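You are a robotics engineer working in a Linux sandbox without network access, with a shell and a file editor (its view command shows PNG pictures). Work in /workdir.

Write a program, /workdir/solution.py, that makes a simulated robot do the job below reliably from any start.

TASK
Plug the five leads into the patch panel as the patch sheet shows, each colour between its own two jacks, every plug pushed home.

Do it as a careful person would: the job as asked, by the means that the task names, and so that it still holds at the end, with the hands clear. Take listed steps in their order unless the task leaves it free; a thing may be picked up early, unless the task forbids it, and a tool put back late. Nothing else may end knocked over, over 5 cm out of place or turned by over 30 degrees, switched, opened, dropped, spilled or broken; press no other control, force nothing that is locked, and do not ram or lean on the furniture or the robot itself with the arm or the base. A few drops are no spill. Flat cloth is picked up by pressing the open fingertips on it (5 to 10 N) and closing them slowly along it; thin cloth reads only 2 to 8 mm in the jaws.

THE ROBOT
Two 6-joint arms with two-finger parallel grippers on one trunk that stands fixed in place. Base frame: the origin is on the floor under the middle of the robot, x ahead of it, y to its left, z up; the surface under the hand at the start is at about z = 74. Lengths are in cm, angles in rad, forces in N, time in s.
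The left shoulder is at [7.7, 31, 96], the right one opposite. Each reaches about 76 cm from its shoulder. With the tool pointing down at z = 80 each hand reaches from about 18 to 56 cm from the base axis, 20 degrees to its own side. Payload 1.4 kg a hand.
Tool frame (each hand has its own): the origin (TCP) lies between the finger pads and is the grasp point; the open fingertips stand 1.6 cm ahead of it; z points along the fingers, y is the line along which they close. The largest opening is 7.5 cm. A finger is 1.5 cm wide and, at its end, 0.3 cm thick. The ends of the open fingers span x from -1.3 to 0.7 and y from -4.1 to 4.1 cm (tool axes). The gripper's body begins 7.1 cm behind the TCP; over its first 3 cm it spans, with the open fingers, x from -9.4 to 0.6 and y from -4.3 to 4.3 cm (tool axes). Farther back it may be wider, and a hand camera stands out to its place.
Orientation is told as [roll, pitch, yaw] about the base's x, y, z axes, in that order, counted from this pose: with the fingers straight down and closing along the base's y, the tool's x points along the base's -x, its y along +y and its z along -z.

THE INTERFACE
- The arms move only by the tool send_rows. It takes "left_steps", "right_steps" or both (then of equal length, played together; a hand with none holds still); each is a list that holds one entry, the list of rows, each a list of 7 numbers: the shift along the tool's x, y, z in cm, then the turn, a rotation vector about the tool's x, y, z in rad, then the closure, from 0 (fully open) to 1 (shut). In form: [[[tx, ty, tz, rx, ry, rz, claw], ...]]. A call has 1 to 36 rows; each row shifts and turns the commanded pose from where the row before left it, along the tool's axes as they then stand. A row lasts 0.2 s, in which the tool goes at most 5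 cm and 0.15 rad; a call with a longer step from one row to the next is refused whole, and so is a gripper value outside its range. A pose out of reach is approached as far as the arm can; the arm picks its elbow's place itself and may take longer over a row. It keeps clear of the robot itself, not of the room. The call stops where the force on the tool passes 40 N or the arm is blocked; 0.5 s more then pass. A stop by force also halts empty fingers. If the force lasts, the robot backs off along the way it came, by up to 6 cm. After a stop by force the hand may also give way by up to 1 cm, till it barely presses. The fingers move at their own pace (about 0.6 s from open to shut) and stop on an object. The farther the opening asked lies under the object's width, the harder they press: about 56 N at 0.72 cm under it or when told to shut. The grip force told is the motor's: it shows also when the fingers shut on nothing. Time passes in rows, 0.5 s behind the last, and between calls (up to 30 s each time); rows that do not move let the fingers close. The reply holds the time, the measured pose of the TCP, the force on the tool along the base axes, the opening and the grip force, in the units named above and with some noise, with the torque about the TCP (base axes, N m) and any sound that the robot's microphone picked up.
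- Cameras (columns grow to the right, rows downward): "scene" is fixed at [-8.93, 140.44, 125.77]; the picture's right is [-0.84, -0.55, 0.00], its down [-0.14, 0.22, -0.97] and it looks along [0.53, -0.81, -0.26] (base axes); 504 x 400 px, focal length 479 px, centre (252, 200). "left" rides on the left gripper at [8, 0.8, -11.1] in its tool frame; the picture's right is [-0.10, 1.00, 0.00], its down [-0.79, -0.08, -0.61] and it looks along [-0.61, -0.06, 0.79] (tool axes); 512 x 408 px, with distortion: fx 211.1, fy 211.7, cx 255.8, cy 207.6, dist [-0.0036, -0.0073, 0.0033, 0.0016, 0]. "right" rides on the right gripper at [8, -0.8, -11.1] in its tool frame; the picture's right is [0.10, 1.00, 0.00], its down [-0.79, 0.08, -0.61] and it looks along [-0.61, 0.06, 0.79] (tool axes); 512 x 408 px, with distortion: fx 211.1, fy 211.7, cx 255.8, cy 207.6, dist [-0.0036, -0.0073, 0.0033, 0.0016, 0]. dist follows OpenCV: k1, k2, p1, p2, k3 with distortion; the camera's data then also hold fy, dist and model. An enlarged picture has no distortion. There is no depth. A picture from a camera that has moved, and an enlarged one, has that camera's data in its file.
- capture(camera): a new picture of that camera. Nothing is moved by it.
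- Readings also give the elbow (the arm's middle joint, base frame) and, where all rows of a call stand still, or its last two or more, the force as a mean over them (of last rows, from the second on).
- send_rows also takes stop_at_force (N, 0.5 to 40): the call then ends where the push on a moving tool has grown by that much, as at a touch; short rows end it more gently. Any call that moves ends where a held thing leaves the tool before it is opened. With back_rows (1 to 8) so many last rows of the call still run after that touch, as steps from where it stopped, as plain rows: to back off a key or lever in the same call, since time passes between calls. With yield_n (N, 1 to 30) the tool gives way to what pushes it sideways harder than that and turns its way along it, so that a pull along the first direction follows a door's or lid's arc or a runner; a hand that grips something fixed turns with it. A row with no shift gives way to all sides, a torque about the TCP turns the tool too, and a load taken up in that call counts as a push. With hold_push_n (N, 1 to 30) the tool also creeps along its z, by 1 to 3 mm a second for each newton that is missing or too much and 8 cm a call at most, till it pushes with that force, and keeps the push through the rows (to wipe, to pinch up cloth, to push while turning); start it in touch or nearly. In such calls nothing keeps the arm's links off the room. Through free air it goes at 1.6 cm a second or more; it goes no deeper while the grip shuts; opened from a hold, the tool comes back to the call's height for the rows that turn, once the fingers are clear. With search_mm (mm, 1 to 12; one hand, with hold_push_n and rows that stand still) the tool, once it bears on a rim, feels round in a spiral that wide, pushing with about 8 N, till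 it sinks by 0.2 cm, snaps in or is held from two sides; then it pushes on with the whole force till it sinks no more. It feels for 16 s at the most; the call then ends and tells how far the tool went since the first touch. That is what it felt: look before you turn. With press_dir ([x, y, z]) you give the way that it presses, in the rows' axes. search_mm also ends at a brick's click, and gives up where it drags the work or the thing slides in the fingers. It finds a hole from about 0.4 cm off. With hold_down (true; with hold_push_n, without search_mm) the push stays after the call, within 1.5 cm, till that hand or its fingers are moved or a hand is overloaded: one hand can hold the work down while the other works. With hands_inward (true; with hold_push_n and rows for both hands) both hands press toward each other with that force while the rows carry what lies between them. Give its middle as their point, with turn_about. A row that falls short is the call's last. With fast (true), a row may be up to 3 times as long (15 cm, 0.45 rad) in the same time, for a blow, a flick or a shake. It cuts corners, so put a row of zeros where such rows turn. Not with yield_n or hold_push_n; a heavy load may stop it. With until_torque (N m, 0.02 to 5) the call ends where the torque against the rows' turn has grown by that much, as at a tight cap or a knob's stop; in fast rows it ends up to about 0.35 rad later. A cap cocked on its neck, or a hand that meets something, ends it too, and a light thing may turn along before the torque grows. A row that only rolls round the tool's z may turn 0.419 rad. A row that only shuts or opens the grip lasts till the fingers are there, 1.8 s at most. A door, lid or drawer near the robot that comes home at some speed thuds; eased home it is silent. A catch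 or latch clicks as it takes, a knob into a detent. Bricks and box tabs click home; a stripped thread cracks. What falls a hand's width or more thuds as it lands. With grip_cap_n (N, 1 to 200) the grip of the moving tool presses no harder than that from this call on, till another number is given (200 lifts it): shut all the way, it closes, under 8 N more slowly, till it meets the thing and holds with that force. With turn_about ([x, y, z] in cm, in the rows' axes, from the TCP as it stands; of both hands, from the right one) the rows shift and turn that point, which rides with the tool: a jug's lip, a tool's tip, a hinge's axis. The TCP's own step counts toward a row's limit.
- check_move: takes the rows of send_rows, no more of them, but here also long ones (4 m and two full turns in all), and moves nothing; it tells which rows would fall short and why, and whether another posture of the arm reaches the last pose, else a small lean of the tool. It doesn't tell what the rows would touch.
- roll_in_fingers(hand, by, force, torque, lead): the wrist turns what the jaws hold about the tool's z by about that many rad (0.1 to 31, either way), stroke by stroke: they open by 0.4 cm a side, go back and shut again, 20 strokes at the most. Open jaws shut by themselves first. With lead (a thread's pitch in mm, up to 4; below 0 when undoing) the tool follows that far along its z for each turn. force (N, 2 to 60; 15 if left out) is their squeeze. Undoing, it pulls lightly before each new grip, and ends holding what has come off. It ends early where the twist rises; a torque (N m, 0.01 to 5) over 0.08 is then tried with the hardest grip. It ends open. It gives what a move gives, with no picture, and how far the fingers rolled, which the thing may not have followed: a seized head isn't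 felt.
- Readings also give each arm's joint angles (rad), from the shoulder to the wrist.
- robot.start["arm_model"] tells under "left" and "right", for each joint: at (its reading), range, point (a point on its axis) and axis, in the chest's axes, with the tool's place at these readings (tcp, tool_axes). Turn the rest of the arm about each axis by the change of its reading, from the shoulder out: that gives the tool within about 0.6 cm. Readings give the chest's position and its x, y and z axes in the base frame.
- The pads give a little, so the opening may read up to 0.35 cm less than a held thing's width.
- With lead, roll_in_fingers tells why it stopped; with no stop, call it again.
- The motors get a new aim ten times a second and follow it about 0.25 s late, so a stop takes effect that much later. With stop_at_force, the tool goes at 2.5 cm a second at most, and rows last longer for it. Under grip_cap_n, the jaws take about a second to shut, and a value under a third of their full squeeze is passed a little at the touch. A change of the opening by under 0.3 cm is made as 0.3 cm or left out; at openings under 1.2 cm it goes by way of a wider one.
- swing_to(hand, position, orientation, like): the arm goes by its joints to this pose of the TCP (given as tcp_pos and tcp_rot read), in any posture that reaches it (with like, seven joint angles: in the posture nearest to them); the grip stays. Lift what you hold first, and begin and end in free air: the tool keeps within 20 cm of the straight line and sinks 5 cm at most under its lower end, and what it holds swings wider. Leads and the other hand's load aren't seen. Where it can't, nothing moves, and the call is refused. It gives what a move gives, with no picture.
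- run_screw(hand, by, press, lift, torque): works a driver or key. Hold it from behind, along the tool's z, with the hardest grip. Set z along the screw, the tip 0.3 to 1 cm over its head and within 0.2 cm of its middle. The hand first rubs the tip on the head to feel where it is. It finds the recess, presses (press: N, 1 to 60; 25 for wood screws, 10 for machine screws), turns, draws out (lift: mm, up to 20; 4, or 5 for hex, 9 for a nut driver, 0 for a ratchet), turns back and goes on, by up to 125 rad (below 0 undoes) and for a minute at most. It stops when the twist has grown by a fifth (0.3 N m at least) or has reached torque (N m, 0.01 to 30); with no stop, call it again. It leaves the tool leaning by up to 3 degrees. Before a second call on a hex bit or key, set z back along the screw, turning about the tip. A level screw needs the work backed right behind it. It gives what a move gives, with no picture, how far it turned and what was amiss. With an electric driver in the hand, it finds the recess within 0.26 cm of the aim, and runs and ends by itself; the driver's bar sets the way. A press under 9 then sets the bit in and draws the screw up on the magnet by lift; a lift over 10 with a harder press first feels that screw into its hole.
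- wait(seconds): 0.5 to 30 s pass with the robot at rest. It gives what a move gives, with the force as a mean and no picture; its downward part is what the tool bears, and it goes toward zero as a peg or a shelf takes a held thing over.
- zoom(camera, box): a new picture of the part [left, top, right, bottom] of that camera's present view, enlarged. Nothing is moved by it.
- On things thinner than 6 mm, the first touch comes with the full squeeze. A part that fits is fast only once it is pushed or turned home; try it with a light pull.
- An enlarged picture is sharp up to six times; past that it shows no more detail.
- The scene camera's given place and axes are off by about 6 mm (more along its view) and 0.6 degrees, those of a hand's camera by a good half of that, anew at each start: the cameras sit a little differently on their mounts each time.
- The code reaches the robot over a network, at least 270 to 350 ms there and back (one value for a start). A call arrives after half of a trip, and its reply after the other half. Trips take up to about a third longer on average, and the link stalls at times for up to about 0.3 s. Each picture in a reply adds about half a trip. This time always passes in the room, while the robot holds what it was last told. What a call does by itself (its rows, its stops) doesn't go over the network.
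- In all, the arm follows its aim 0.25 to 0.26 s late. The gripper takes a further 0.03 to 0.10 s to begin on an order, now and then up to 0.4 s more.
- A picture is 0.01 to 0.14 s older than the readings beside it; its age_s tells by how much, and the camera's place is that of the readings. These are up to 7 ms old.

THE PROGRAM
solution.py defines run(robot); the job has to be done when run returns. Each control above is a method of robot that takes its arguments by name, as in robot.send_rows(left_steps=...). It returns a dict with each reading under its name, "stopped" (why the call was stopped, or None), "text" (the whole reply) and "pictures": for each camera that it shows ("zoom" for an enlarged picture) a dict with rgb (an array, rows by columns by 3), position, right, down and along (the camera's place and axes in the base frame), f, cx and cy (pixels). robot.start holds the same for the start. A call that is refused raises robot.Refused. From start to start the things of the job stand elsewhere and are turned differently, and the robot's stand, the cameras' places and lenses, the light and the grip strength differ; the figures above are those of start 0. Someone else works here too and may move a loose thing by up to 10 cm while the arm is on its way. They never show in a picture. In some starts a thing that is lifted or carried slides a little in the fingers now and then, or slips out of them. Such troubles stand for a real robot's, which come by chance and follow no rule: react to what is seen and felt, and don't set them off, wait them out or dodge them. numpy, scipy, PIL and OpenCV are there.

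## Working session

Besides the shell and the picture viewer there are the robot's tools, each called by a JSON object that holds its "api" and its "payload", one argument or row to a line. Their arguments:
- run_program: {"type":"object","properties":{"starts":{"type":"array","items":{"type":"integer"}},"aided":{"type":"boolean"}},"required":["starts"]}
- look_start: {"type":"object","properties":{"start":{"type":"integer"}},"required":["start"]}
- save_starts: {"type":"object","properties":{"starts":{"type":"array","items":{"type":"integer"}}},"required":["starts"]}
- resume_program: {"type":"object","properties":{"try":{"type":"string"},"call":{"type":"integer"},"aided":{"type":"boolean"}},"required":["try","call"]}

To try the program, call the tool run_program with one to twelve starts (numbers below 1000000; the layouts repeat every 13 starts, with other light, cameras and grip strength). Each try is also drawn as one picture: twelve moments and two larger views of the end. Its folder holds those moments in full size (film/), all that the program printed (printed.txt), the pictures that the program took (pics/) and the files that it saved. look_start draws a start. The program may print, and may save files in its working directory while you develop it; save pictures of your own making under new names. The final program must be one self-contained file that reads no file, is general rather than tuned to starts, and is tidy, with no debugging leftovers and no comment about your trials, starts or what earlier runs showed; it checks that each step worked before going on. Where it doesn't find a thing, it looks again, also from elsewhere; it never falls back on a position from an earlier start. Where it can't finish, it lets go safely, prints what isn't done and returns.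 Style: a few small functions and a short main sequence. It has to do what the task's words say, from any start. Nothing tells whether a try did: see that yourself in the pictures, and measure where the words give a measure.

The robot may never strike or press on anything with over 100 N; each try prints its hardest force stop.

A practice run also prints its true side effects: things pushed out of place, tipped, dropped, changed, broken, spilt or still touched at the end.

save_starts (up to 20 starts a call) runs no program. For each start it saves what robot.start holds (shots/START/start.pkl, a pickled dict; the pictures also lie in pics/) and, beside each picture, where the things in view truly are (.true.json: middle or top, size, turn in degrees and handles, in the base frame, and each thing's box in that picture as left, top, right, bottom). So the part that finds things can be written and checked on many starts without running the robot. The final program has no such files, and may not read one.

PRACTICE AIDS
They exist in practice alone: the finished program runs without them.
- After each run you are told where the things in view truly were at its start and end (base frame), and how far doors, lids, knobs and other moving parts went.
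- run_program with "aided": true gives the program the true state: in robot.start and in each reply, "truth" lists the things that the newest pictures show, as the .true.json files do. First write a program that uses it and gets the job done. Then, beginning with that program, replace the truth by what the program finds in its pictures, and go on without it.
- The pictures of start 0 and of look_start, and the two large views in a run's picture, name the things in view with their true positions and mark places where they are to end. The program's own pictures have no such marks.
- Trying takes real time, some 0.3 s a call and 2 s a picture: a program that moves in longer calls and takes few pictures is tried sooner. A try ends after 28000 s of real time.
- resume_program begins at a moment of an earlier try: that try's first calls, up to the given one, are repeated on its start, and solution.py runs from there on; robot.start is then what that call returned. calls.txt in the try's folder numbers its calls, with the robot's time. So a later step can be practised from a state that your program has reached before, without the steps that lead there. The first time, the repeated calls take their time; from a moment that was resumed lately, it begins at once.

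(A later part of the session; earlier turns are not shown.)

```bash
cd /workdir && cat build.sh && wc -l dev/core.py dev/see.py dev/act.py dev/dbg.py && cat dev/core.py
```

```text
cd /workdir; cat dev/core.py dev/see.py dev/act.py dev/dbg.py > solution.py; python3 -c "import solution"
  304 dev/core.py
  156 dev/see.py
  412 dev/act.py
   73 dev/dbg.py
  945 total
from itertools import product

import cv2
import numpy as np
from scipy.optimize import least_squares
from scipy.spatial.transform import Rotation

HANDS = ("left", "right")
TABLE = 74.0
UP = np.array([0.0, 0.0, 1.0])
JOINTS = [0, 1, 3, 4, 5, 6]
STIFFNESS = np.array([8000, 8000, 8000, 1000, 1000, 1000])
LEAST_ELBOW = 0.42
GRIP = np.array([0.1, 0.0, 1.0])
JACKS = np.array([[0, 19.25 - 7 * i, 7.0] for i in range(6)] + [[0, 15.75 - 7 * i, 3.6] for i in range(6)])
FINGERTIP = np.array([0.55, 0.0, 1.55])
OPEN_TIPS = FINGERTIP + [[0, -3.9, 0], [0, 3.9, 0]]


def turn(vector):
    return cv2.Rodrigues(np.array(vector, float))[0]


def turn_of(matrix):
    return Rotation.from_matrix(matrix).as_rotvec()


def frame(origin, axes=np.eye(3)):
    pose = np.eye(4)
    pose[:3, :3], pose[:3, 3] = axes, origin
    return pose


def apply(pose, points):
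    return np.asarray(points, float) @ pose[:3, :3].T + pose[:3, 3]


def wrap(angle):
    return (angle + np.pi) % (2 * np.pi) - np.pi


def heading(yaw):
    return np.array([np.cos(yaw), np.sin(yaw), 0.0])


def tool_axes(roll, pitch, yaw):
    return Rotation.from_euler("xyz", [roll, pitch, yaw]).as_matrix() @ np.diag([-1.0, 1.0, -1.0])


def tool_pose(spot):
    """A spot is [x, y, z, roll, pitch, yaw] of the TCP."""
    return frame(spot[:3], tool_axes(*spot[3:]))


def spot_of(pose):
    return np.r_[pose[:3, 3], Rotation.from_matrix(pose[:3, :3] @ np.diag([-1.0, 1.0, -1.0])).as_euler("xyz")]


def camera_pose(picture):
    axes = np.array([picture["right"], picture["down"], picture["along"]]).T
    return frame(picture["position"], Rotation.from_matrix(axes).as_matrix())


class View:
    """An undistorted picture with the pose of its camera."""

    def __init__(self, picture, arm):
        self.rgb, self.arm, self.joints = picture["rgb"], arm, arm.joints
        self.f, self.centre = picture["f"], np.array([picture["cx"], picture["cy"]]) - 0.5
        self.read_tool = camera_pose(picture) @ np.linalg.inv(arm.mount)
        self.slack = np.linalg.inv(arm.forward(self.joints)[0]) @ self.read_tool
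        self.place(arm.error)

    def place(self, error):
        self.tool = frame(error[12:]) @ self.arm.forward(self.joints + error[:6])[0] @ self.slack
        self.pose = self.tool @ self.arm.mount @ frame(error[6:9], turn(error[9:12]))

    def project(self, points):
        local = (np.asarray(points, float) - self.pose[:3, 3]) @ self.pose[:3, :3]
        return self.f * local[..., :2] / np.maximum(local[..., 2:], 1e-2) + self.centre

    def sample(self, points, image=None):
        uv = np.clip(self.project(points), -9, 9999).astype(np.float32)
        return cv2.remap(self.rgb if image is None else image, uv[..., 0], uv[..., 1], cv2.INTER_LINEAR)


class Arm:
    """One arm: its kinematics, the errors of its joints and camera, and its moves in true coordinates."""

    def __init__(self, robot, side):
        self.robot, self.side, self.sign = robot, side, 1 if side == "left" else -1
        model = robot.start["arm_model"][side]
        chest = frame(robot.start["chest position"], np.array(robot.start["chest axes"]).T)
        self.zero, self.limits = np.array(model["at"])[JOINTS], np.array(model["range"])[JOINTS] + [0.06, -0.06]
        self.limits[2, 0] = LEAST_ELBOW
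        self.points = apply(chest, np.array(model["point"])[JOINTS])
        self.axes = np.array(model["axis"])[JOINTS] @ chest[:3, :3].T
        self.axes /= np.linalg.norm(self.axes, axis=1)[:, None]
        self.home = chest @ frame(model["tcp"], Rotation.from_matrix(np.array(model["tool_axes"]).T).as_matrix())
        self.error, self.opening, self.heard, self.grey = np.zeros(15), 7.5, "", np.ones(3)
        self.note(robot.start)
        self.command = self.read
        self.mount = np.linalg.inv(self.read) @ camera_pose(robot.start["pictures"][side])
        self.lens = robot.start["pictures"][side]

    def note(self, reply):
        self.reply = reply
        self.read = tool_pose(np.r_[reply[self.side + "_tcp_pos"], reply[self.side + "_tcp_rot"]])
        self.joints = np.array(reply[self.side + "_joint angles"])[JOINTS]
        self.width = reply[self.side + "_gripper_width"]
        self.heard += str(reply.get("heard", ""))

    def forward(self, joints):
        pose, axes, points = np.eye(4), [], []
        for axis, point, angle in zip(self.axes, self.points, joints - self.zero):
            axes.append(pose[:3, :3] @ axis)
            points.append(pose[:3, :3] @ point + pose[:3, 3])
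            step = turn(axis * angle)
            pose = pose @ frame(point - step @ point, step)
        return pose @ self.home, np.array(axes), np.array(points)

    def solve(self, pose, joints=None):
        """The joint readings that bring the true tool nearest to this pose, and whether it gets there."""
        if joints is None:
            bearing = np.arctan2(*(pose[:3, 3] - self.points[0])[1::-1])
            joints = np.array([-self.sign * bearing, 0.4, 1.7, 0.4, 1.57, self.sign * wrap(spot_of(pose)[5] - bearing)])
        for _ in range(25):
            joints = np.clip(joints, self.limits[:, 0], self.limits[:, 1])
            now, axes, points = self.forward(joints + self.error[:6])
            miss = np.r_[pose[:3, 3] - self.error[12:] - now[:3, 3], 12 * cv2.Rodrigues(pose[:3, :3] @ now[:3, :3].T)[0].ravel()]
            if np.linalg.norm(miss) < 0.01:
                return joints, True
            jacobian = np.vstack([np.cross(axes, now[:3, 3] - points).T, 12 * axes.T])
            pull = jacobian.T @ miss
            jacobian[:, np.where(pull > 0, joints >= self.limits[:, 1], joints <= self.limits[:, 0])] = 0
            step = np.linalg.solve(jacobian.T @ jacobian + 0.5 * np.eye(6), jacobian.T @ miss)
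            joints = joints + step / max(1, np.abs(step).max() / 0.4)
        return np.clip(joints, self.limits[:, 0], self.limits[:, 1]), False

    def pose(self):
        slack = np.linalg.inv(self.forward(self.joints)[0]) @ self.read
        return frame(self.error[12:]) @ self.forward(self.joints + self.error[:6])[0] @ slack

    def rows(self, poses):
        rows, last = [], self.command
        for pose in poses:
            step = np.linalg.inv(last) @ pose
            spin = turn_of(step[:3, :3])
            count = int(max(np.linalg.norm(step[:3, 3]) / 4.9, np.linalg.norm(spin) / 0.145)) + 1
            for i in range(count):
                shift = turn(-spin * i / count) @ step[:3, 3] / count
                rows.append([float(v) for v in (*shift, *spin / count, 1 - self.opening / 7.5)])
            last = pose
        return rows

    def send(self, poses, **options):
        """Command these poses; False if the arm was stopped or fell short."""
        rows = self.rows(poses)
        for first in range(0, len(rows), 36):
            self.note(self.robot.send_rows(**{self.side + "_steps": [rows[first:first + 36]]}, **options))
            if self.reply["stopped"] or "out of reach" in self.reply["text"] or "now the measured" in self.reply["text"]:
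                self.command = self.read
                return False
        self.command = poses[-1]
        return True

    def move(self, *goals, step=3.5):
        """Go along straight legs through these poses, or as near to them as the arm can."""
        drift = np.linalg.inv(self.read) @ self.command
        if np.linalg.norm(drift[:3, 3]) > 1.2 or np.linalg.norm(turn_of(drift[:3, :3])) > 0.04:
            self.command = self.read
        here, joints, poses = spot_of(self.pose()), self.joints, []
        for goal in goals:
            leg = spot_of(goal) - here
            count = int(max(np.linalg.norm(leg[:3]) / step, np.linalg.norm(leg[3:]) / 0.11)) + 1
            for share in [*np.arange(1, count) / count, 1, 1]:
                joints = self.solve(tool_pose(here + leg * share), joints)[0]
                poses.append(self.forward(joints)[0])
            here = here + leg
        return self.send(poses)

    def step_to(self, pose):
        """A short move that also works off what friction has left."""
        return self.send([self.command @ np.linalg.inv(self.pose()) @ pose] * 2)

    def leaning(self, pose, force):
        """The pose to command so that the soft joints hold the tool at pose while it pushes with force."""
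        joints = self.solve(pose, self.joints)[0]
        now, axes, points = self.forward(joints)
        return self.forward(joints + np.cross(axes, apply(now, GRIP) - points) @ force / STIFFNESS)[0]

    def grip(self, opening):
        self.opening = opening
        self.send([self.command] * 2)

    def look(self, points=None, margin=0):
        """A picture of the whole view, or enlarged round these points."""
        height, width = self.lens["rgb"].shape[:2]
        box = [0, 0, width, height]
        if points is not None:
            pose = self.pose() @ self.mount @ frame(self.error[6:9], turn(self.error[9:12]))
            local = apply(np.linalg.inv(pose), np.atleast_2d(points))
            uv = self.lens["f"] * local[:, :2] / np.maximum(local[:, 2:], 1) + [self.lens["cx"], self.lens["cy"]]
            half = np.clip((np.ptp(uv, axis=0) / 2 + margin) / [width, height], 1 / 12, 0.5).max() * np.array([width, height])
            middle = np.clip((uv.min(0) + uv.max(0)) / 2, half, [width, height] - half)
            box = [*middle - half, *middle + half]
        reply = self.robot.zoom(camera=self.side, box=[int(round(v)) for v in box])
        return View(reply["pictures"]["zoom"], self)


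def peaks(score, radius, least):
    """Local maxima as (column, row, score), finer than a pixel."""
    found = []
    tops = (score == cv2.dilate(score, np.ones((2 * radius + 1,) * 2))) & (score > least)
    for y, x in zip(*np.nonzero(tops[1:-1, 1:-1])):
        row, column = score[y + 1, x:x + 3], score[y:y + 3, x + 1]
        shift = [(v[2] - v[0]) / (2 * (2 * v[1] - v[0] - v[2]) + 1e-9) for v in (row, column)]
        found.append([x + 1 + shift[0], y + 1 + shift[1], row[1]])
    return np.array(found).reshape(-1, 3)


def upright_grid(plane, ys, zs):
    """Points on the plane x = 0 of this frame, in rows of equal z."""
    return apply(plane, np.stack(np.broadcast_arrays(0.0, ys[None], zs[:, None]), -1))


def round_marks(view, plane, image, radii, least, cell=0.1):
    """Places (y, z) on an upright plane where the image shows a light ring between these radii."""
    ys, zs = np.arange(-34, 34, cell), np.arange(-9, 19, cell)
    flat = view.sample(upright_grid(plane, ys, zs), image).astype(np.float32)
    half = round(1.4 * radii[1] / cell)
    radius = np.hypot(*np.mgrid[-half:half + 1, -half:half + 1]) * cell
    ring = cv2.GaussianBlur(((radius >= radii[0]) & (radius < radii[1])).astype(np.float32), (0, 0), 0.12 / cell)
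    found = peaks(cv2.matchTemplate(flat, ring, cv2.TM_CCOEFF_NORMED), half // 2, least)
    return (found[:, :2] + half) * cell + [ys[0], zs[0]]


def match_pattern(pattern, places, scales=(0.75, 1.3), shift=99.0):
    """Pairs (pattern index, place index) of the best fit of the jacks' pattern among these places."""
    best, best_score = [], 0
    model, seen = pattern @ [1, 1j], places @ [1, 1j]
    full = np.c_[pattern, np.ones(len(pattern))]
    for a, b in np.ndindex(len(seen), len(seen)):
        ratio = (seen[a] - seen[b]) / (model[0] - model[1])
        if not scales[0] < abs(ratio) < scales[1] or abs(np.angle(ratio)) > 0.25:
            continue
        for i in range(len(model)):
            guess = seen[a] + ratio * (model - model[i])
            for gate in (1.2, 1.0, 0.8):
                gaps = np.abs(guess[:, None] - seen)
                hit = np.flatnonzero(gaps.min(1) < gate * abs(ratio))
                if np.linalg.matrix_rank(full[hit]) == 3 and len(hit) > 3:
                    guess = full @ np.linalg.lstsq(full[hit], seen[gaps[hit].argmin(1)], rcond=None)[0]
            moved = abs((guess - model)[hit].mean()) if len(hit) else np.inf
            score = len(hit) - 0.01 * moved
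            if moved < shift and score > best_score:
                best, best_score = list(zip(hit, gaps[hit].argmin(1))), score
    return best


def sight_jacks(view, panel, shift):
    """The jacks seen in a picture, as indices and pixels."""
    places = round_marks(view, panel, view.rgb[..., 2].copy(), (0.35, 1.0), 0.75)
    pairs = np.array(match_pattern(JACKS[:, 1:], places, shift=shift), int).reshape(-1, 2)
    return pairs[:, 0], view.project(apply(panel, np.insert(places[pairs[:, 1]], 0, 0, axis=1)))


def panel_frame(x, y, yaw):
    return frame([x, y, TABLE], turn(UP * yaw))


def sight_fingertips(view):
    """The pixels of the two open fingertips, dark against the table, or None."""
    value, pixels = cv2.GaussianBlur(view.rgb.max(2), (0, 0), 1).astype(float), []
    reach = int(0.075 * view.f)
    for u, v in view.project(apply(view.tool, OPEN_TIPS)).astype(int):
        left, top = max(u - reach, 0), max(v - reach, 0)
        patch = value[top:v + 2 * reach, left:u + reach]
        dark, light = np.percentile(patch, 8), np.percentile(patch[:reach], 25)
        _, labels = cv2.connectedComponents((patch < dark + 0.45 * (light - dark)).astype(np.uint8))
        rows, columns = np.nonzero(labels == np.bincount(labels[-1], labels[-1] > 0).argmax())
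        if light < 1.4 * dark or rows.min() < 2:
            return None
        pixels.append([left + columns[rows < rows.min() + 0.006 * view.f].mean(), top + rows.min() - 0.5])
    return np.array(pixels)


def calibrate(arms, sightings, panel):
    """Fit both arms' errors and the panel's pose to sightings of the jacks and of the fingertips."""
    spread = np.tile(np.r_[0.03, 0.02, 0.015, 0.04, 0.04, 0.04, [0.35] * 3, [0.006] * 3, [0.5] * 3], 2)

    def misses(values):
        jacks, out = apply(panel_frame(*values[30:]), JACKS), [values[:30] / spread]
        for view, indices, pixels in sightings:
            view.place(values[:15] if view.arm is arms[0] else values[15:30])
            points = apply(view.tool, OPEN_TIPS) if indices is None else jacks[indices]
            out.append((view.project(points) - pixels).ravel() / view.f / 0.002)
            out.append((view.tool[:3, 3] - view.read_tool[:3, 3]) / 1.2)
        return np.concatenate(out)

    first = np.r_[arms[0].error, arms[1].error, panel[:2, 3], np.arctan2(panel[1, 0], panel[0, 0])]
    fit = least_squares(misses, first, loss="soft_l1", x_scale=np.r_[spread, 1, 1, 0.03], max_nfev=25)
    arms[0].error, arms[1].error = fit.x[:15], fit.x[15:30]
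    return panel_frame(*fit.x[30:])
```

```bash
cd /workdir && cat dev/see.py
```

```text
HUES = {"red": 0, "yellow": 50, "green": 130, "blue": 215}
COLOURS = [*HUES, "white"]
RADIUS, HALF_BODY, COLLAR, SHAFT = 0.75, 1.6, 2.0, 3.0
CELL = 0.2


def likeness(rgb, grey, colour):
    """How much each pixel looks like a lead of this colour; a lead stands out by about 0.3."""
    balanced = (rgb / (grey / grey.mean())).astype(np.float32) + 4
    if colour == "white":
        return np.log(balanced.min(-1))
    hue, saturation, value = np.moveaxis(cv2.cvtColor(balanced, cv2.COLOR_RGB2HSV), -1, 0)
    off = np.abs((hue - HUES[colour] + 180) % 360 - 180) / (18 if colour in ("red", "yellow") else 35)
    return np.minimum(saturation, 0.6) * np.clip(1.8 - off, 0, 1) * np.clip(value / 40, 0, 1)


def wiring_in(view, plane, least):
    """Each colour's two jacks as the sheet's diagram shows them, or None."""
    places = round_marks(view, plane, view.rgb.max(2), (0, 0.8), least)
    pairs = dict(match_pattern(JACKS[:, 1:] * [0.87, 0.68], places))
    if len(pairs) < len(JACKS):
        return None
    dots = apply(plane, [[np.r_[0, places[pairs[jack]]] for jack in range(len(JACKS))]])
    rgb = view.sample(dots, cv2.blur(view.rgb, (3, 3)))
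    wiring = {c: list(np.flatnonzero(likeness(rgb, view.arm.grey, c)[0] > 0.3)) for c in HUES}
    plain = [jack for jack in np.argsort(-likeness(rgb, view.arm.grey, "white")[0]) if jack not in sum(wiring.values(), [])]
    wiring["white"] = plain[:2]
    return wiring if all(len(jacks) == 2 for jacks in wiring.values()) else None


def ring_shift(view, jack, hole):
    """How far a jack's ring lies from this frame, along its face, judged by the half that faces up."""
    angles = np.linspace(-1.5, 1.5, 21)
    rays = np.stack([0 * angles, np.sin(angles), np.cos(angles)], -1)
    steps = np.arange(-0.8, 0.81, 0.04)
    shifts = upright_grid(np.eye(4), steps, steps).reshape(-1, 3)
    image = np.log(cv2.GaussianBlur(view.rgb.min(2), (0, 0), 1).astype(np.float32) + 10)
    score = 0
    for light, dark in [(0.92, 1.08)] + [(0.5, 0.3)] * hole:
        inner, outer = (view.sample(apply(jack, shifts[:, None] + r * rays), image) for r in (light, dark))
        score = score + np.tanh((inner - outer) / 0.5).mean(1) / (1 + hole)
    best = score > score.max() - 0.04
    return shifts[best].mean(0) if score.max() > 0.45 else np.zeros(3), score.max()


def plug_frame(x, y, z, yaw, rise=0.0):
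    """A plug's frame lies in the middle of its body, with x toward the tip."""
    return frame([x, y, z], turn(UP * yaw) @ turn([0, -rise, 0]))


def yaw_of(pose):
    return np.arctan2(pose[1, 0], pose[0, 0])


def unit(vectors):
    return vectors / np.linalg.norm(vectors, axis=-1, keepdims=True)


def outline(plugs, eye, flanks):
    """Points on the outline of these plugs' coloured part as seen from eye, and their outward directions."""
    yaw, rise = plugs[:, 3], plugs[:, 4]
    axis = np.stack([np.cos(yaw) * np.cos(rise), np.sin(yaw) * np.cos(rise), np.sin(rise)], -1)
    sight = eye - plugs[:, :3]
    ahead = (sight * axis).sum(1, keepdims=True)
    near = unit(sight - ahead * axis)
    side, onward = np.cross(axis, near), unit(np.cross(np.cross(sight, axis), sight))
    rim = RADIUS / np.linalg.norm(sight - ahead * axis, axis=1, keepdims=True)
    rear = np.where(ahead < -HALF_BODY, -near, near)
    points, normals = [], []
    for s in (-1, 1):
        for t, r in [(t, RADIUS) for t in np.linspace(-1.3, 1.4, 7)] + [(-2.2, 0.37), (-2.6, 0.32)] if flanks else []:
            points.append(t * axis + r * (s * np.sqrt(np.maximum(1 - rim ** 2, 0)) * side + rim * near))
            normals.append(s * side)
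        for a in (0.12, 0.4, 0.7, 1.0):
            points.append(HALF_BODY * axis + RADIUS * (np.cos(a) * near + s * np.sin(a) * side))
            normals.append(unit(onward + 0.5 * s * np.sin(a) * side))
        for a in (0.85, 1.0, 1.15) if flanks else (0.55, 0.8, 1.05, 1.3):
            points.append(-(HALF_BODY - 0.04) * axis + 0.69 * (np.cos(a) * rear + s * np.sin(a) * side))
            normals.append(unit(0.7 * s * side - onward))
    return plugs[:, None, :3] + np.stack(points, 1), np.stack(normals, 1)


def fit_plug(views, colour, guess, spread, flanks=True):
    """The plug near guess whose outline best suits the pictures, and how well (0 to 1).

    spread is the doubt along, across and above the plug and of its yaw and rise.
    """
    images = [cv2.GaussianBlur(likeness(v.rgb, v.arm.grey, colour), (0, 0), 0.7) for v in views]
    eyes = apply(np.linalg.inv(guess), [v.pose[:3, 3] for v in views])
    pixel = max(np.linalg.norm(eye) / v.f for eye, v in zip(eyes, views))

    def quality(steps, band):
        total = 0
        for view, eye, image in zip(views, eyes, images):
            points, normals = outline(steps * spread, eye, flanks)
            inner, outer = (view.sample(apply(guess, points + s * band * normals), image) for s in (-1, 1))
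            total = total + np.tanh((inner - outer) / 0.2).mean(1)
        return total / len(views)

    random, mean, cover = np.random.default_rng(0), np.zeros(5), np.eye(5)
    for band in np.geomspace(0.4 if flanks else 0.15, max(0.03, 1.2 * pixel), 14):
        steps = random.multivariate_normal(mean, cover, 600)
        best = steps[np.argsort((0.004 if flanks else 0.02) * (steps ** 2).sum(1) - quality(steps, band))[:50]]
        mean, cover = best.mean(0), 0.4 * cover + 1.1 * np.cov(best.T)
    return guess @ plug_frame(*mean * spread), quality(mean[None], max(0.12, 1.6 * pixel))[0]


def in_sight(view, points, panel, boxes):
    """Which points of the table the picture shows from well above, with none of the boxes in the way."""
    eye, uv, inverse = view.pose[:3, 3], view.project(points), np.linalg.inv(panel)
    seen = (uv > 1).all(-1) & (uv < np.array(view.rgb.shape[1::-1]) - 2).all(-1)
    seen &= eye[2] - points[..., 2] > 0.45 * np.linalg.norm(points - eye, axis=-1)
    start, sight = apply(inverse, eye), (points - eye) @ inverse[:3, :3].T + 1e-9
    for low, high in boxes:
        a, b = (low - start) / sight, (high - start) / sight
        seen &= np.minimum(a, b).max(-1) > np.minimum(np.maximum(a, b).min(-1), 1)
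    return seen


def top_view(view, grid, colour):
    """A map over grid of how surely a lead of this colour lies there (0 to 1)."""
    image = likeness(view.sample(grid), view.arm.grey, colour)
    if colour == "white":
        ground = cv2.morphologyEx(cv2.GaussianBlur(image, (0, 0), 1), cv2.MORPH_CLOSE, np.ones((5, 5)))
        ground = cv2.morphologyEx(ground, cv2.MORPH_OPEN, cv2.getStructuringElement(cv2.MORPH_ELLIPSE, (19, 19)))
        return np.clip((image - ground - 0.06) / 0.14, 0, 1)
    return np.clip((image - 0.15) / 0.17, 0, 1)


def plug_stencil(yaw):
    """Weights that respond to a plug's coloured part lying at this yaw, on the map."""
    y, x = np.mgrid[-22:23, -22:23] * CELL
    along, across = x * np.cos(yaw) + y * np.sin(yaw), np.abs(y * np.cos(yaw) - x * np.sin(yaw))
    parts = [(1.0, (np.abs(along) < 1.5) & (across < 0.7)), (0.3, (along < -1.9) & (along > -3.6) & (across < 0.25)),
             (-0.6, (np.abs(along) < 2.2) & (across > 1.2) & (across < 1.7)), (-0.4, (along > 2.3) & (along < 4) & (across < 0.8))]
    return sum(weight * part / part.sum() for weight, part in parts).astype(np.float32)


def fit_either_way(view, colour, guess):
    fits = [fit_plug([view], colour, guess @ plug_frame(0, 0, 0, flip), [0.6, 0.3, 0.05, 0.2, 0.04]) for flip in (0, np.pi)]
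    return max(fits, key=lambda fit: fit[1])


def spot_plugs(view, colour, panel, boxes):
    """What may be plugs of this colour lying on the table in a wide picture, the likeliest first."""
    xs, ys = np.arange(14, 70, CELL), panel[1, 3] + np.arange(-62, 62, CELL)
    grid = np.stack(np.broadcast_arrays(xs[None], ys[:, None], TABLE + RADIUS), -1)
    image = (top_view(view, grid, colour) * in_sight(view, grid, panel, boxes)).astype(np.float32)
    yaws = np.linspace(-np.pi, np.pi, 24, endpoint=False)
    scores = np.array([cv2.filter2D(image, -1, plug_stencil(yaw), borderType=cv2.BORDER_CONSTANT) for yaw in yaws])
    tops = sorted(peaks(scores.max(0), 4, 0.5), key=lambda peak: -peak[2])[:12]
    cells = [(round(row), round(column)) for column, row, _ in tops]
    fits = [fit_either_way(view, colour, plug_frame(*grid[cell], yaws[scores[(..., *cell)].argmax()])) for cell in cells]
    return [plug for plug, quality in sorted(fits, key=lambda fit: -fit[1]) if quality > 0.58]
```

```bash
cd /workdir && cat dev/act.py
```

```text
PANEL_BOX = np.array([[-0.7, -24.9, -1], [10.7, 24.9, 11.5]])
SHEET_BOX = np.array([[16.0, -23.0, -1], [40.0, 23.0, 38.0]])
PLUG_BOX = np.array([[-4.0, -0.65, -0.65], [0.0, 0.65, 0.65]])
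JACK_VIEWS = [(34, 2, 94, 0, -0.6, 0), (38, 0, 86, 0, -0.75, 0), (38, 14, 88, -0.2, -0.7, -0.5),
              (36, -2, 88, 0.2, -0.7, 0.35), (38, 8, 97, 0.3, -0.4, 0), (36, 2, 97, -0.3, -0.4, 0),
              (33, 20, 96, 0, -0.5, -0.6), (41, 10, 83, 0, -0.7, 0)]
TABLE_VIEWS = [(35, 6, 94, 0, 0, 0), (38, 32, 94, 0, 0, 0), (46, 38, 92, 0, -0.25, 0),
               (28, 32, 90, 0, 0.15, 0), (29, 6, 90, 0, 0.15, 0), (40, 14, 90, 0, 0, -0.5)]
REST = (26, 46, 100, 0, -0.3, 0)
HOVER, CRUISE = 8.0, 92.0


def hold_on(pitch, yaw=0.0):
    """The tool's pose in the frame of a plug that it holds."""
    axes = tool_axes(0, pitch, yaw)
    return frame([-0.5, 0, 0] - axes @ GRIP, axes)


PLUGGING_HOLDS = [hold_on(-0.7), hold_on(-0.55)]
OTHER_HOLDS = [hold_on(-0.35), hold_on(-0.05), hold_on(-0.1, np.pi), hold_on(-0.4, np.pi), hold_on(-0.7, np.pi)]


def hand_points():
    """Points on the nearly shut hand and its camera, in the tool's frame."""
    backs = np.r_[np.arange(-1.6, 7, 0.6), 8.5, 10, 13, 16]
    fronts = np.interp(backs, [-1.6, 0, 2, 4, 5.6], [-0.6, -1.6, -3.4, -5.8, -9.6])
    sides = np.interp(backs, [-1.6, 0, 2, 4, 5], [1.4, 1.6, 2.3, 3.6, 4.5])
    body = [(x, y, -back) for back, front, side in zip(backs, fronts, sides)
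            for x in np.linspace(front, 0.7, 6) for y in (-side, 0, side)]
    return np.array(body + list(product((5.7, 10.3), (-3, 0, 3), (-9, -13.4))))


HAND = hand_points()


class Job:
    """What is known: the panel's place, the wiring, the filled jacks and where loose plugs were seen."""

    def __init__(self, robot):
        self.arms = [Arm(robot, side) for side in HANDS]
        self.panel = panel_frame(48, 5, 0)
        self.wiring, self.filled, self.lying = {}, {}, {}

    def boxes(self):
        return [PANEL_BOX, SHEET_BOX] + [PLUG_BOX + JACKS[jack] for jack in self.filled]

    def seat(self, jack, roll=0.0):
        """The frame of a plug that is home in this jack."""
        return self.panel @ frame(JACKS[jack] - [COLLAR, 0, 0], turn([roll, 0, 0]))

    def viewpoint(self, arm, spot):
        x, y, z, roll, pitch, yaw = spot
        return tool_pose([x, self.panel[1, 3] + arm.sign * y, z, arm.sign * roll, pitch, arm.sign * yaw])

    def allows(self, arm, *poses):
        """Whether the arm reaches these poses with its hand clear of the table, the panel and the robot."""
        for pose in poses:
            points = apply(pose, HAND)
            local = apply(np.linalg.inv(self.panel), points)
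            if points[:, 2].min() < TABLE - 0.5 or (points[:, 0] < 13.5).any():
                return False
            if any(((local > low) & (local < high)).all(1).any() for low, high in self.boxes()):
                return False
        return all(arm.solve(pose)[1] for pose in poses)


def raised(pose, by):
    return frame(UP * by) @ pose


def drawn(seat, by):
    return seat @ frame([-by, 0, 0])


def rest(arm):
    x, y, z, *angles = REST
    goal = tool_pose([x, arm.sign * y, z, *angles])
    if np.linalg.norm(arm.pose()[:3, 3] - goal[:3, 3]) > 3:
        arm.move(raised(arm.pose(), max(CRUISE - arm.pose()[2, 3], 0)), goal)


def travel(job, arm, goal):
    """Take the empty hand over everything to this pose, with the other arm out of the way."""
    rest(job.arms[arm is job.arms[0]])
    ends = [arm.pose(), goal]
    far = np.linalg.norm(ends[0][:2, 3] - goal[:2, 3]) > 9
    return arm.move(*[raised(end, CRUISE - end[2, 3]) for end in ends if far and end[2, 3] < CRUISE - 1], goal)


def learn_geometry(job):
    """Find the panel and calibrate both arms on its jacks and on their own fingertips."""
    sightings = []
    for arm in job.arms:
        count = 0
        for spot in JACK_VIEWS:
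            rest(job.arms[arm is job.arms[0]])
            arm.move(job.viewpoint(arm, spot))
            view = arm.look()
            jacks, pixels = sight_jacks(view, job.panel, 4.5 if sightings else 99)
            if len(jacks) > (5 if sightings else 9):
                sightings.append((view, jacks, pixels))
                count += 1
                if count < 3:
                    job.panel = calibrate(job.arms, sightings, job.panel)
        if count < 4:
            raise Unfinished("the panel's jacks were not found")
        for spot in [(30, 12, 86, 0, 0, 0), (31, 20, 88, 0, 0, 0), (30, 4, 87, 0, 0, 0.3)]:
            arm.move(job.viewpoint(arm, spot))
            view = arm.look(apply(arm.pose(), OPEN_TIPS), 20)
            arm.grey, pixels = np.median(view.rgb[:len(view.rgb) // 2].reshape(-1, 3), 0), sight_fingertips(view)
            if pixels is not None:
                sightings.append((view, None, pixels))
                break
        job.panel = calibrate(job.arms, sightings, job.panel)


def read_sheet(job):
    plane = job.panel @ frame([30, 0, 23])
    for spot, arm in product([(36, 0, 103, 0, -1.35, 0), (32, 6, 106, 0, -1.3, -0.1)], job.arms[::-1]):
        travel(job, arm, job.viewpoint(arm, spot))
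        view = arm.look(apply(plane, [[0, -24, 12], [0, 24, -2]]), 5)
        for least in (0.8, 0.75, 0.7, 0.65, 0.6):
            job.wiring = wiring_in(view, plane, least) or {}
            if job.wiring:
                return
    raise Unfinished("the patch sheet could not be read")


def plugs_in_view(job, arm, view, colour):
    """The loose plugs of this colour in a wide picture that an enlarged one confirms."""
    found, tried = [], []
    for guess in spot_plugs(view, colour, job.panel, job.boxes())[:6]:
        if len(found) < 2 and all(np.linalg.norm(guess[:3, 3] - place) > 1.3 for place in tried):
            plug, quality = fit_either_way(arm.look(guess[:3, 3], 28), colour, guess)
            tried.append(guess[:3, 3])
            if quality > 0.8 and all(np.linalg.norm(plug[:3, 3] - other[:3, 3]) > 1.3 for other in found):
                found.append(plug)
    return found


def table_views(job, colour=None):
    """Arms and poses to look at the table from, those that face where this colour was last seen first."""
    views = [(arm, job.viewpoint(arm, spot)) for arm in job.arms[::-1] for spot in TABLE_VIEWS]
    if colour not in job.lying:
        return views[:3] + views[6:9] + views[9:] + views[3:6]
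    last = np.mean([plug[:2, 3] for plug in job.lying[colour]], 0)
    return sorted(views, key=lambda view: np.linalg.norm((apply(view[1], [-2, 0, 18])[:2] - last) * [1, 0.6]))


def survey(job):
    """Look over the table till a plug of each colour has been seen."""
    for arm, pose in table_views(job):
        missing = [colour for colour in COLOURS if colour not in job.lying]
        if missing:
            arm.opening = 7.5
            travel(job, arm, pose)
            view = arm.look()
            found = {colour: plugs_in_view(job, arm, view, colour) for colour in missing}
            job.lying.update({colour: plugs for colour, plugs in found.items() if plugs})


def find_plugs(job, colour):
    for arm, pose in table_views(job, colour):
        arm.opening = 7.5
        travel(job, arm, pose)
        plugs = plugs_in_view(job, arm, arm.look(), colour)
        if plugs:
            job.lying[colour] = plugs
            return plugs
    return []


def level(plug):
    """Where to grip a plug: as it lies, but with the fingertips no deeper than the table."""
    x, y, z = plug[:3, 3]
    return plug_frame(x, y, max(z, TABLE + RADIUS + 0.03), yaw_of(plug))


def can_take(job, arm, plug, hold):
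    pose = level(plug) @ hold
    return job.allows(arm, pose, raised(pose, HOVER), drawn(level(plug), -0.7) @ hold)


def roll_for(job, arm, hold, jack):
    """The least roll about the plug's axis with which the arm can push it into this jack, or None."""
    for roll in sorted(np.arange(-0.9, 0.95, 0.15), key=abs):
        seat = job.seat(jack, roll)
        if job.allows(arm, seat @ hold, drawn(seat, 3) @ hold, drawn(seat, 8) @ hold):
            if arm.solve(drawn(seat, -5) @ hold)[1]:
                return roll


def ways_in(job, jacks):
    """Each (arm, hold, jack, roll) by which a plug can be put into one of these jacks."""
    ways = [(arm, hold, jack, roll_for(job, arm, hold, jack)) for hold, arm, jack in product(PLUGGING_HOLDS, job.arms, jacks)]
    return [way for way in ways if way[3] is not None]


def direct_plans(job, plugs, ways):
    """Each (plug, way) that takes a plug straight from where it lies to a jack, the easiest first."""
    def cost(plan):
        plug, (arm, hold, jack, roll) = plan
        return np.linalg.norm(plug[:3, 3] - job.seat(jack)[:3, 3]) + 15 * abs(roll) + 8 * (hold is not PLUGGING_HOLDS[0])

    return sorted([(plug, way) for plug, way in product(plugs, ways) if can_take(job, way[0], plug, way[1])], key=cost)


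def better_place(job, colour, arm, hold, plug, ways):
    """A free place near plug where this arm can lay it so that it can then go straight to a jack, with its cost."""
    partners = [job.seat(jack)[:3, 3] for jack in job.filled if job.filled[jack] == colour]
    clutter = [apply(job.seat(jack), [-10, 0, 0]) for jack in job.filled if job.filled[jack] != colour]
    clutter += [apply(other, [-by, 0, 0]) for c in job.lying if c != colour for other in job.lying[c] for by in (0, 7, 14)]

    def cost(place):
        turned = abs(wrap(yaw_of(place) - yaw_of(plug)))
        crowd = sum(12 * np.exp(-np.sum((place[:2, 3] - point[:2]) ** 2) / 40) for point in clutter)
        pull = sum(3 * max(np.linalg.norm(apply(place, [-5, 0, 0]) - point) - 30, 0) for point in partners)
        return np.linalg.norm(place[:2, 3] - plug[:2, 3]) + 6 * turned + crowd + pull

    places = [job.panel @ plug_frame(x, y, RADIUS + 0.1, yaw)
              for x, y, yaw in product((-18, -14, -10), range(-42, 43, 3), np.arange(-1.2, 1.3, 0.3))]
    for place in sorted(places, key=cost)[:300]:
        sprung = [place @ plug_frame(0, 0, 0, yaw) for yaw in (-0.45, 0.45)]
        if can_take(job, arm, place, hold) and any(all(can_take(job, a, p, h) for p in sprung) for a, h, _, _ in ways):
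            return cost(place), place
    return np.inf, None


def take(job, arm, colour, plug, hold, opening):
    """Grip a plug, guided by the hand's camera; the hold as it came out, or None."""
    arm.opening, views = 4.5, []
    if not travel(job, arm, raised(level(plug) @ hold, HOVER)):
        return None
    for height in (5.5, 3.5):
        views.append(arm.look(plug[:3, 3], 45))
        plug, quality = fit_plug(views, colour, plug, [0.6, 0.5, 0.12, 0.12, 0.04])
        if quality < 0.7:
            return None
        arm.opening = opening
        arm.step_to(raised(level(plug) @ hold, height))
        if height > 4:
            arm.step_to(raised(level(plug) @ hold, 4))
    for height in (2.4, 1.2, 0):
        arm.step_to(raised(level(plug) @ hold, height))
    arm.grip(0)
    held = np.linalg.inv(plug) @ arm.pose()
    held = frame(held[:3, 3] * [1, 0, 1], hold[:3, :3])
    if holds_plug(arm):
        return held
    let_go(arm)


def holds_plug(arm):
    return 1.15 < arm.width < 1.6


def let_go(arm):
    arm.grip(2.4)
    arm.move(raised(arm.pose(), 7))


def carry(job, arm, goal):
    """Bring the held plug round the front of the panel to this pose of the tool."""
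    start = np.linalg.inv(job.panel) @ arm.pose()
    route = [raised(arm.pose(), max(82 - arm.pose()[2, 3], 0))]
    if start[0, 3] > -9 and abs(start[1, 3]) > 24:
        corner = raised(start, 10 - start[2, 3])
        corner[:2, 3] = -11, np.clip(start[1, 3], -32, 32)
        route.append(job.panel @ corner)
    if np.linalg.norm(route[-1][:2, 3] - goal[:2, 3]) > 15 and route[-1][2, 3] < 83:
        route[-1] = raised(route[-1], 2)
    route.append(raised(goal, max(84.5 - goal[2, 3], 2)))
    return arm.move(*route, goal, step=2.5) and holds_plug(arm)


def lay_down(job, arm, held, place):
    if place is not None and carry(job, arm, raised(place @ held, 2)):
        arm.step_to(raised(place @ held, 0.1))
    let_go(arm)


def relocate(job, colour, plugs, ways, attempt):
    """Move a plug that cannot go straight to a jack to where it can."""
    plans = []
    for plug, arm in product(plugs, job.arms):
        for hold in PLUGGING_HOLDS + OTHER_HOLDS:
            if can_take(job, arm, plug, hold):
                plans.append((*better_place(job, colour, arm, hold, plug, ways), arm, hold, plug))
    plans = sorted([plan for plan in plans if plan[1] is not None], key=lambda plan: plan[0])
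    if plans:
        _, place, arm, hold, plug = plans[attempt % len(plans)]
        held = take(job, arm, colour, plug, hold, OPENINGS[attempt % len(OPENINGS)])
        if held is not None:
            lay_down(job, arm, held, place)
            job.lying[colour] = [place]


OPENINGS = [2.5, 2.5, 2.0, 3.2]


def aim(arm, colour, seat, held):
    """The seat and the hold as a picture from close before the jack shows them."""
    view = arm.look(apply(arm.pose(), GRIP), 35)
    shift, _ = ring_shift(view, seat @ frame([COLLAR, 0, 0]), hole=True)
    plug, quality = fit_plug([view], colour, view.tool @ np.linalg.inv(held), [0.25, 0.15, 0.25, 0.01, 0.06], flanks=False)
    return seat @ frame(shift), np.linalg.inv(plug) @ view.tool if quality > 0.6 else held


def short_of(arm, seat, held):
    return -(np.linalg.inv(seat) @ arm.pose() @ np.linalg.inv(held))[0, 3]


def push(arm, seat, slack, force, wiggle=0.0):
    """Push the held plug straight along the jack's axis, feeling round in a spiral if told to."""
    angles = np.linspace(0, 6 * np.pi, 25) if wiggle else [0, 0]
    offsets = [[0.3, wiggle * a / 19 * np.cos(a), wiggle * a / 19 * np.sin(a)] for a in [*angles, 0]]
    return arm.send([arm.leaning(frame(seat[:3, :3] @ offset) @ arm.pose(), force * seat[:3, 0]) @ slack for offset in offsets])


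def enter(arm, colour, seat, held):
    """Bring the plug's tip into the jack; the slack of the command if it went in, else None."""
    for out in (7, 6):
        arm.step_to(drawn(seat, out) @ held)
    seat, held = aim(arm, colour, seat, held)
    for out in (5.2, 4.5, 3.9, 3.4):
        arm.step_to(drawn(seat, out) @ held)
    slack = np.linalg.inv(arm.read) @ arm.command
    for out in (2.8, 2.2):
        arm.step_to(drawn(seat, out) @ held)
    for force, wiggle in [(4, 0), (9, 0), (4, 0.6), (10, 0)]:
        if holds_plug(arm) and push(arm, seat, slack, force, wiggle) and short_of(arm, seat, held) < 1.9:
            return slack
    push(arm, seat, slack, 0)
    arm.move(drawn(seat, 4.5) @ held, drawn(seat, 8) @ held, step=1.5)


def drive_home(arm, seat, slack):
    """Push harder and harder till the jack snaps, then let go and draw back; whether it snapped."""
    for force, wiggle in [(14, 0), (19, 0), (23, 0), (26, 0), (26, 0.5), (31, 0), (36, 0), (38, 0)]:
        if "snap" not in arm.heard and holds_plug(arm) and not push(arm, seat, slack, force, wiggle):
            slack = np.eye(4)
    arm.send([arm.leaning(frame(-0.02 * np.linalg.norm(arm.command[:3, 3] - arm.read[:3, 3]) * seat[:3, 0]) @ arm.pose(), 0 * UP) @ slack] * 2)
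    arm.grip(2.3)
    arm.move(*[frame(seat[:3, :3] @ offset) @ arm.pose() for offset in ([-1, 0, 3], [-4, 0, 9])], step=2)
    return "snap" in arm.heard


def plug_in(job, colour, plug, way, ways, attempt):
    arm, hold, jack, roll = way
    seat = job.seat(jack, roll)
    held = take(job, arm, colour, plug, hold, OPENINGS[attempt % len(OPENINGS)])
    if held is None:
        return
    arm.heard = ""
    if carry(job, arm, drawn(seat, 8) @ held):
        for _ in range(3):
            slack = enter(arm, colour, seat, held) if holds_plug(arm) else None
            if slack is not None:
                job.filled[jack] = colour
                drive_home(arm, seat, slack)
                return gap_at(job, jack, arm)
    here = arm.pose() @ np.linalg.inv(held)
    place = better_place(job, colour, arm, hold, here, ways)[1] if holds_plug(arm) else None
    lay_down(job, arm, held, place)
    job.lying[colour] = [here if place is None else place]


def gap_at(job, jack, arm):
    """How far the plug in this jack stands from home as the hand's camera shows it, or None if unclear."""
    seat = job.seat(jack)
    view = arm.look(seat[:3, 3], 35)
    shift, clearness = ring_shift(view, seat @ frame([COLLAR, 0, 0]), hole=False)
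    plug, quality = fit_plug([view], job.filled[jack], drawn(seat @ frame(shift), 0.3), [0.8, 0.1, 0.02, 0.02, 0.01])
    return -(np.linalg.inv(seat @ frame(shift)) @ plug)[0, 3] if quality > 0.6 and clearness > 0.45 else None


def connect(job, colour):
    """Plug in whichever ends of this lead are still loose."""
    for attempt in range(10):
        jacks = [jack for jack in job.wiring[colour] if jack not in job.filled]
        plugs = find_plugs(job, colour) if jacks else []
        if not plugs:
            break
        ways = ways_in(job, jacks)
        plans = direct_plans(job, plugs, ways)
        if plans:
            plug_in(job, colour, *plans[0], ways, 0)
        else:
            relocate(job, colour, plugs, ways, 0)
    if not jacks:
        job.lying.pop(colour, None)


class Unfinished(Exception):
    pass


def run(robot):
    job = Job(robot)
    try:
        learn_geometry(job)
        read_sheet(job)
        survey(job)
        away = {c: np.mean([abs(plug[1, 3] - job.panel[1, 3]) for plug in plugs]) for c, plugs in job.lying.items()}
        for colour in sorted(COLOURS, key=lambda c: away.get(c, np.inf)):
            connect(job, colour)
    except Unfinished as reason:
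        print("Not done:", reason)
    for arm in job.arms:
        rest(arm)
```

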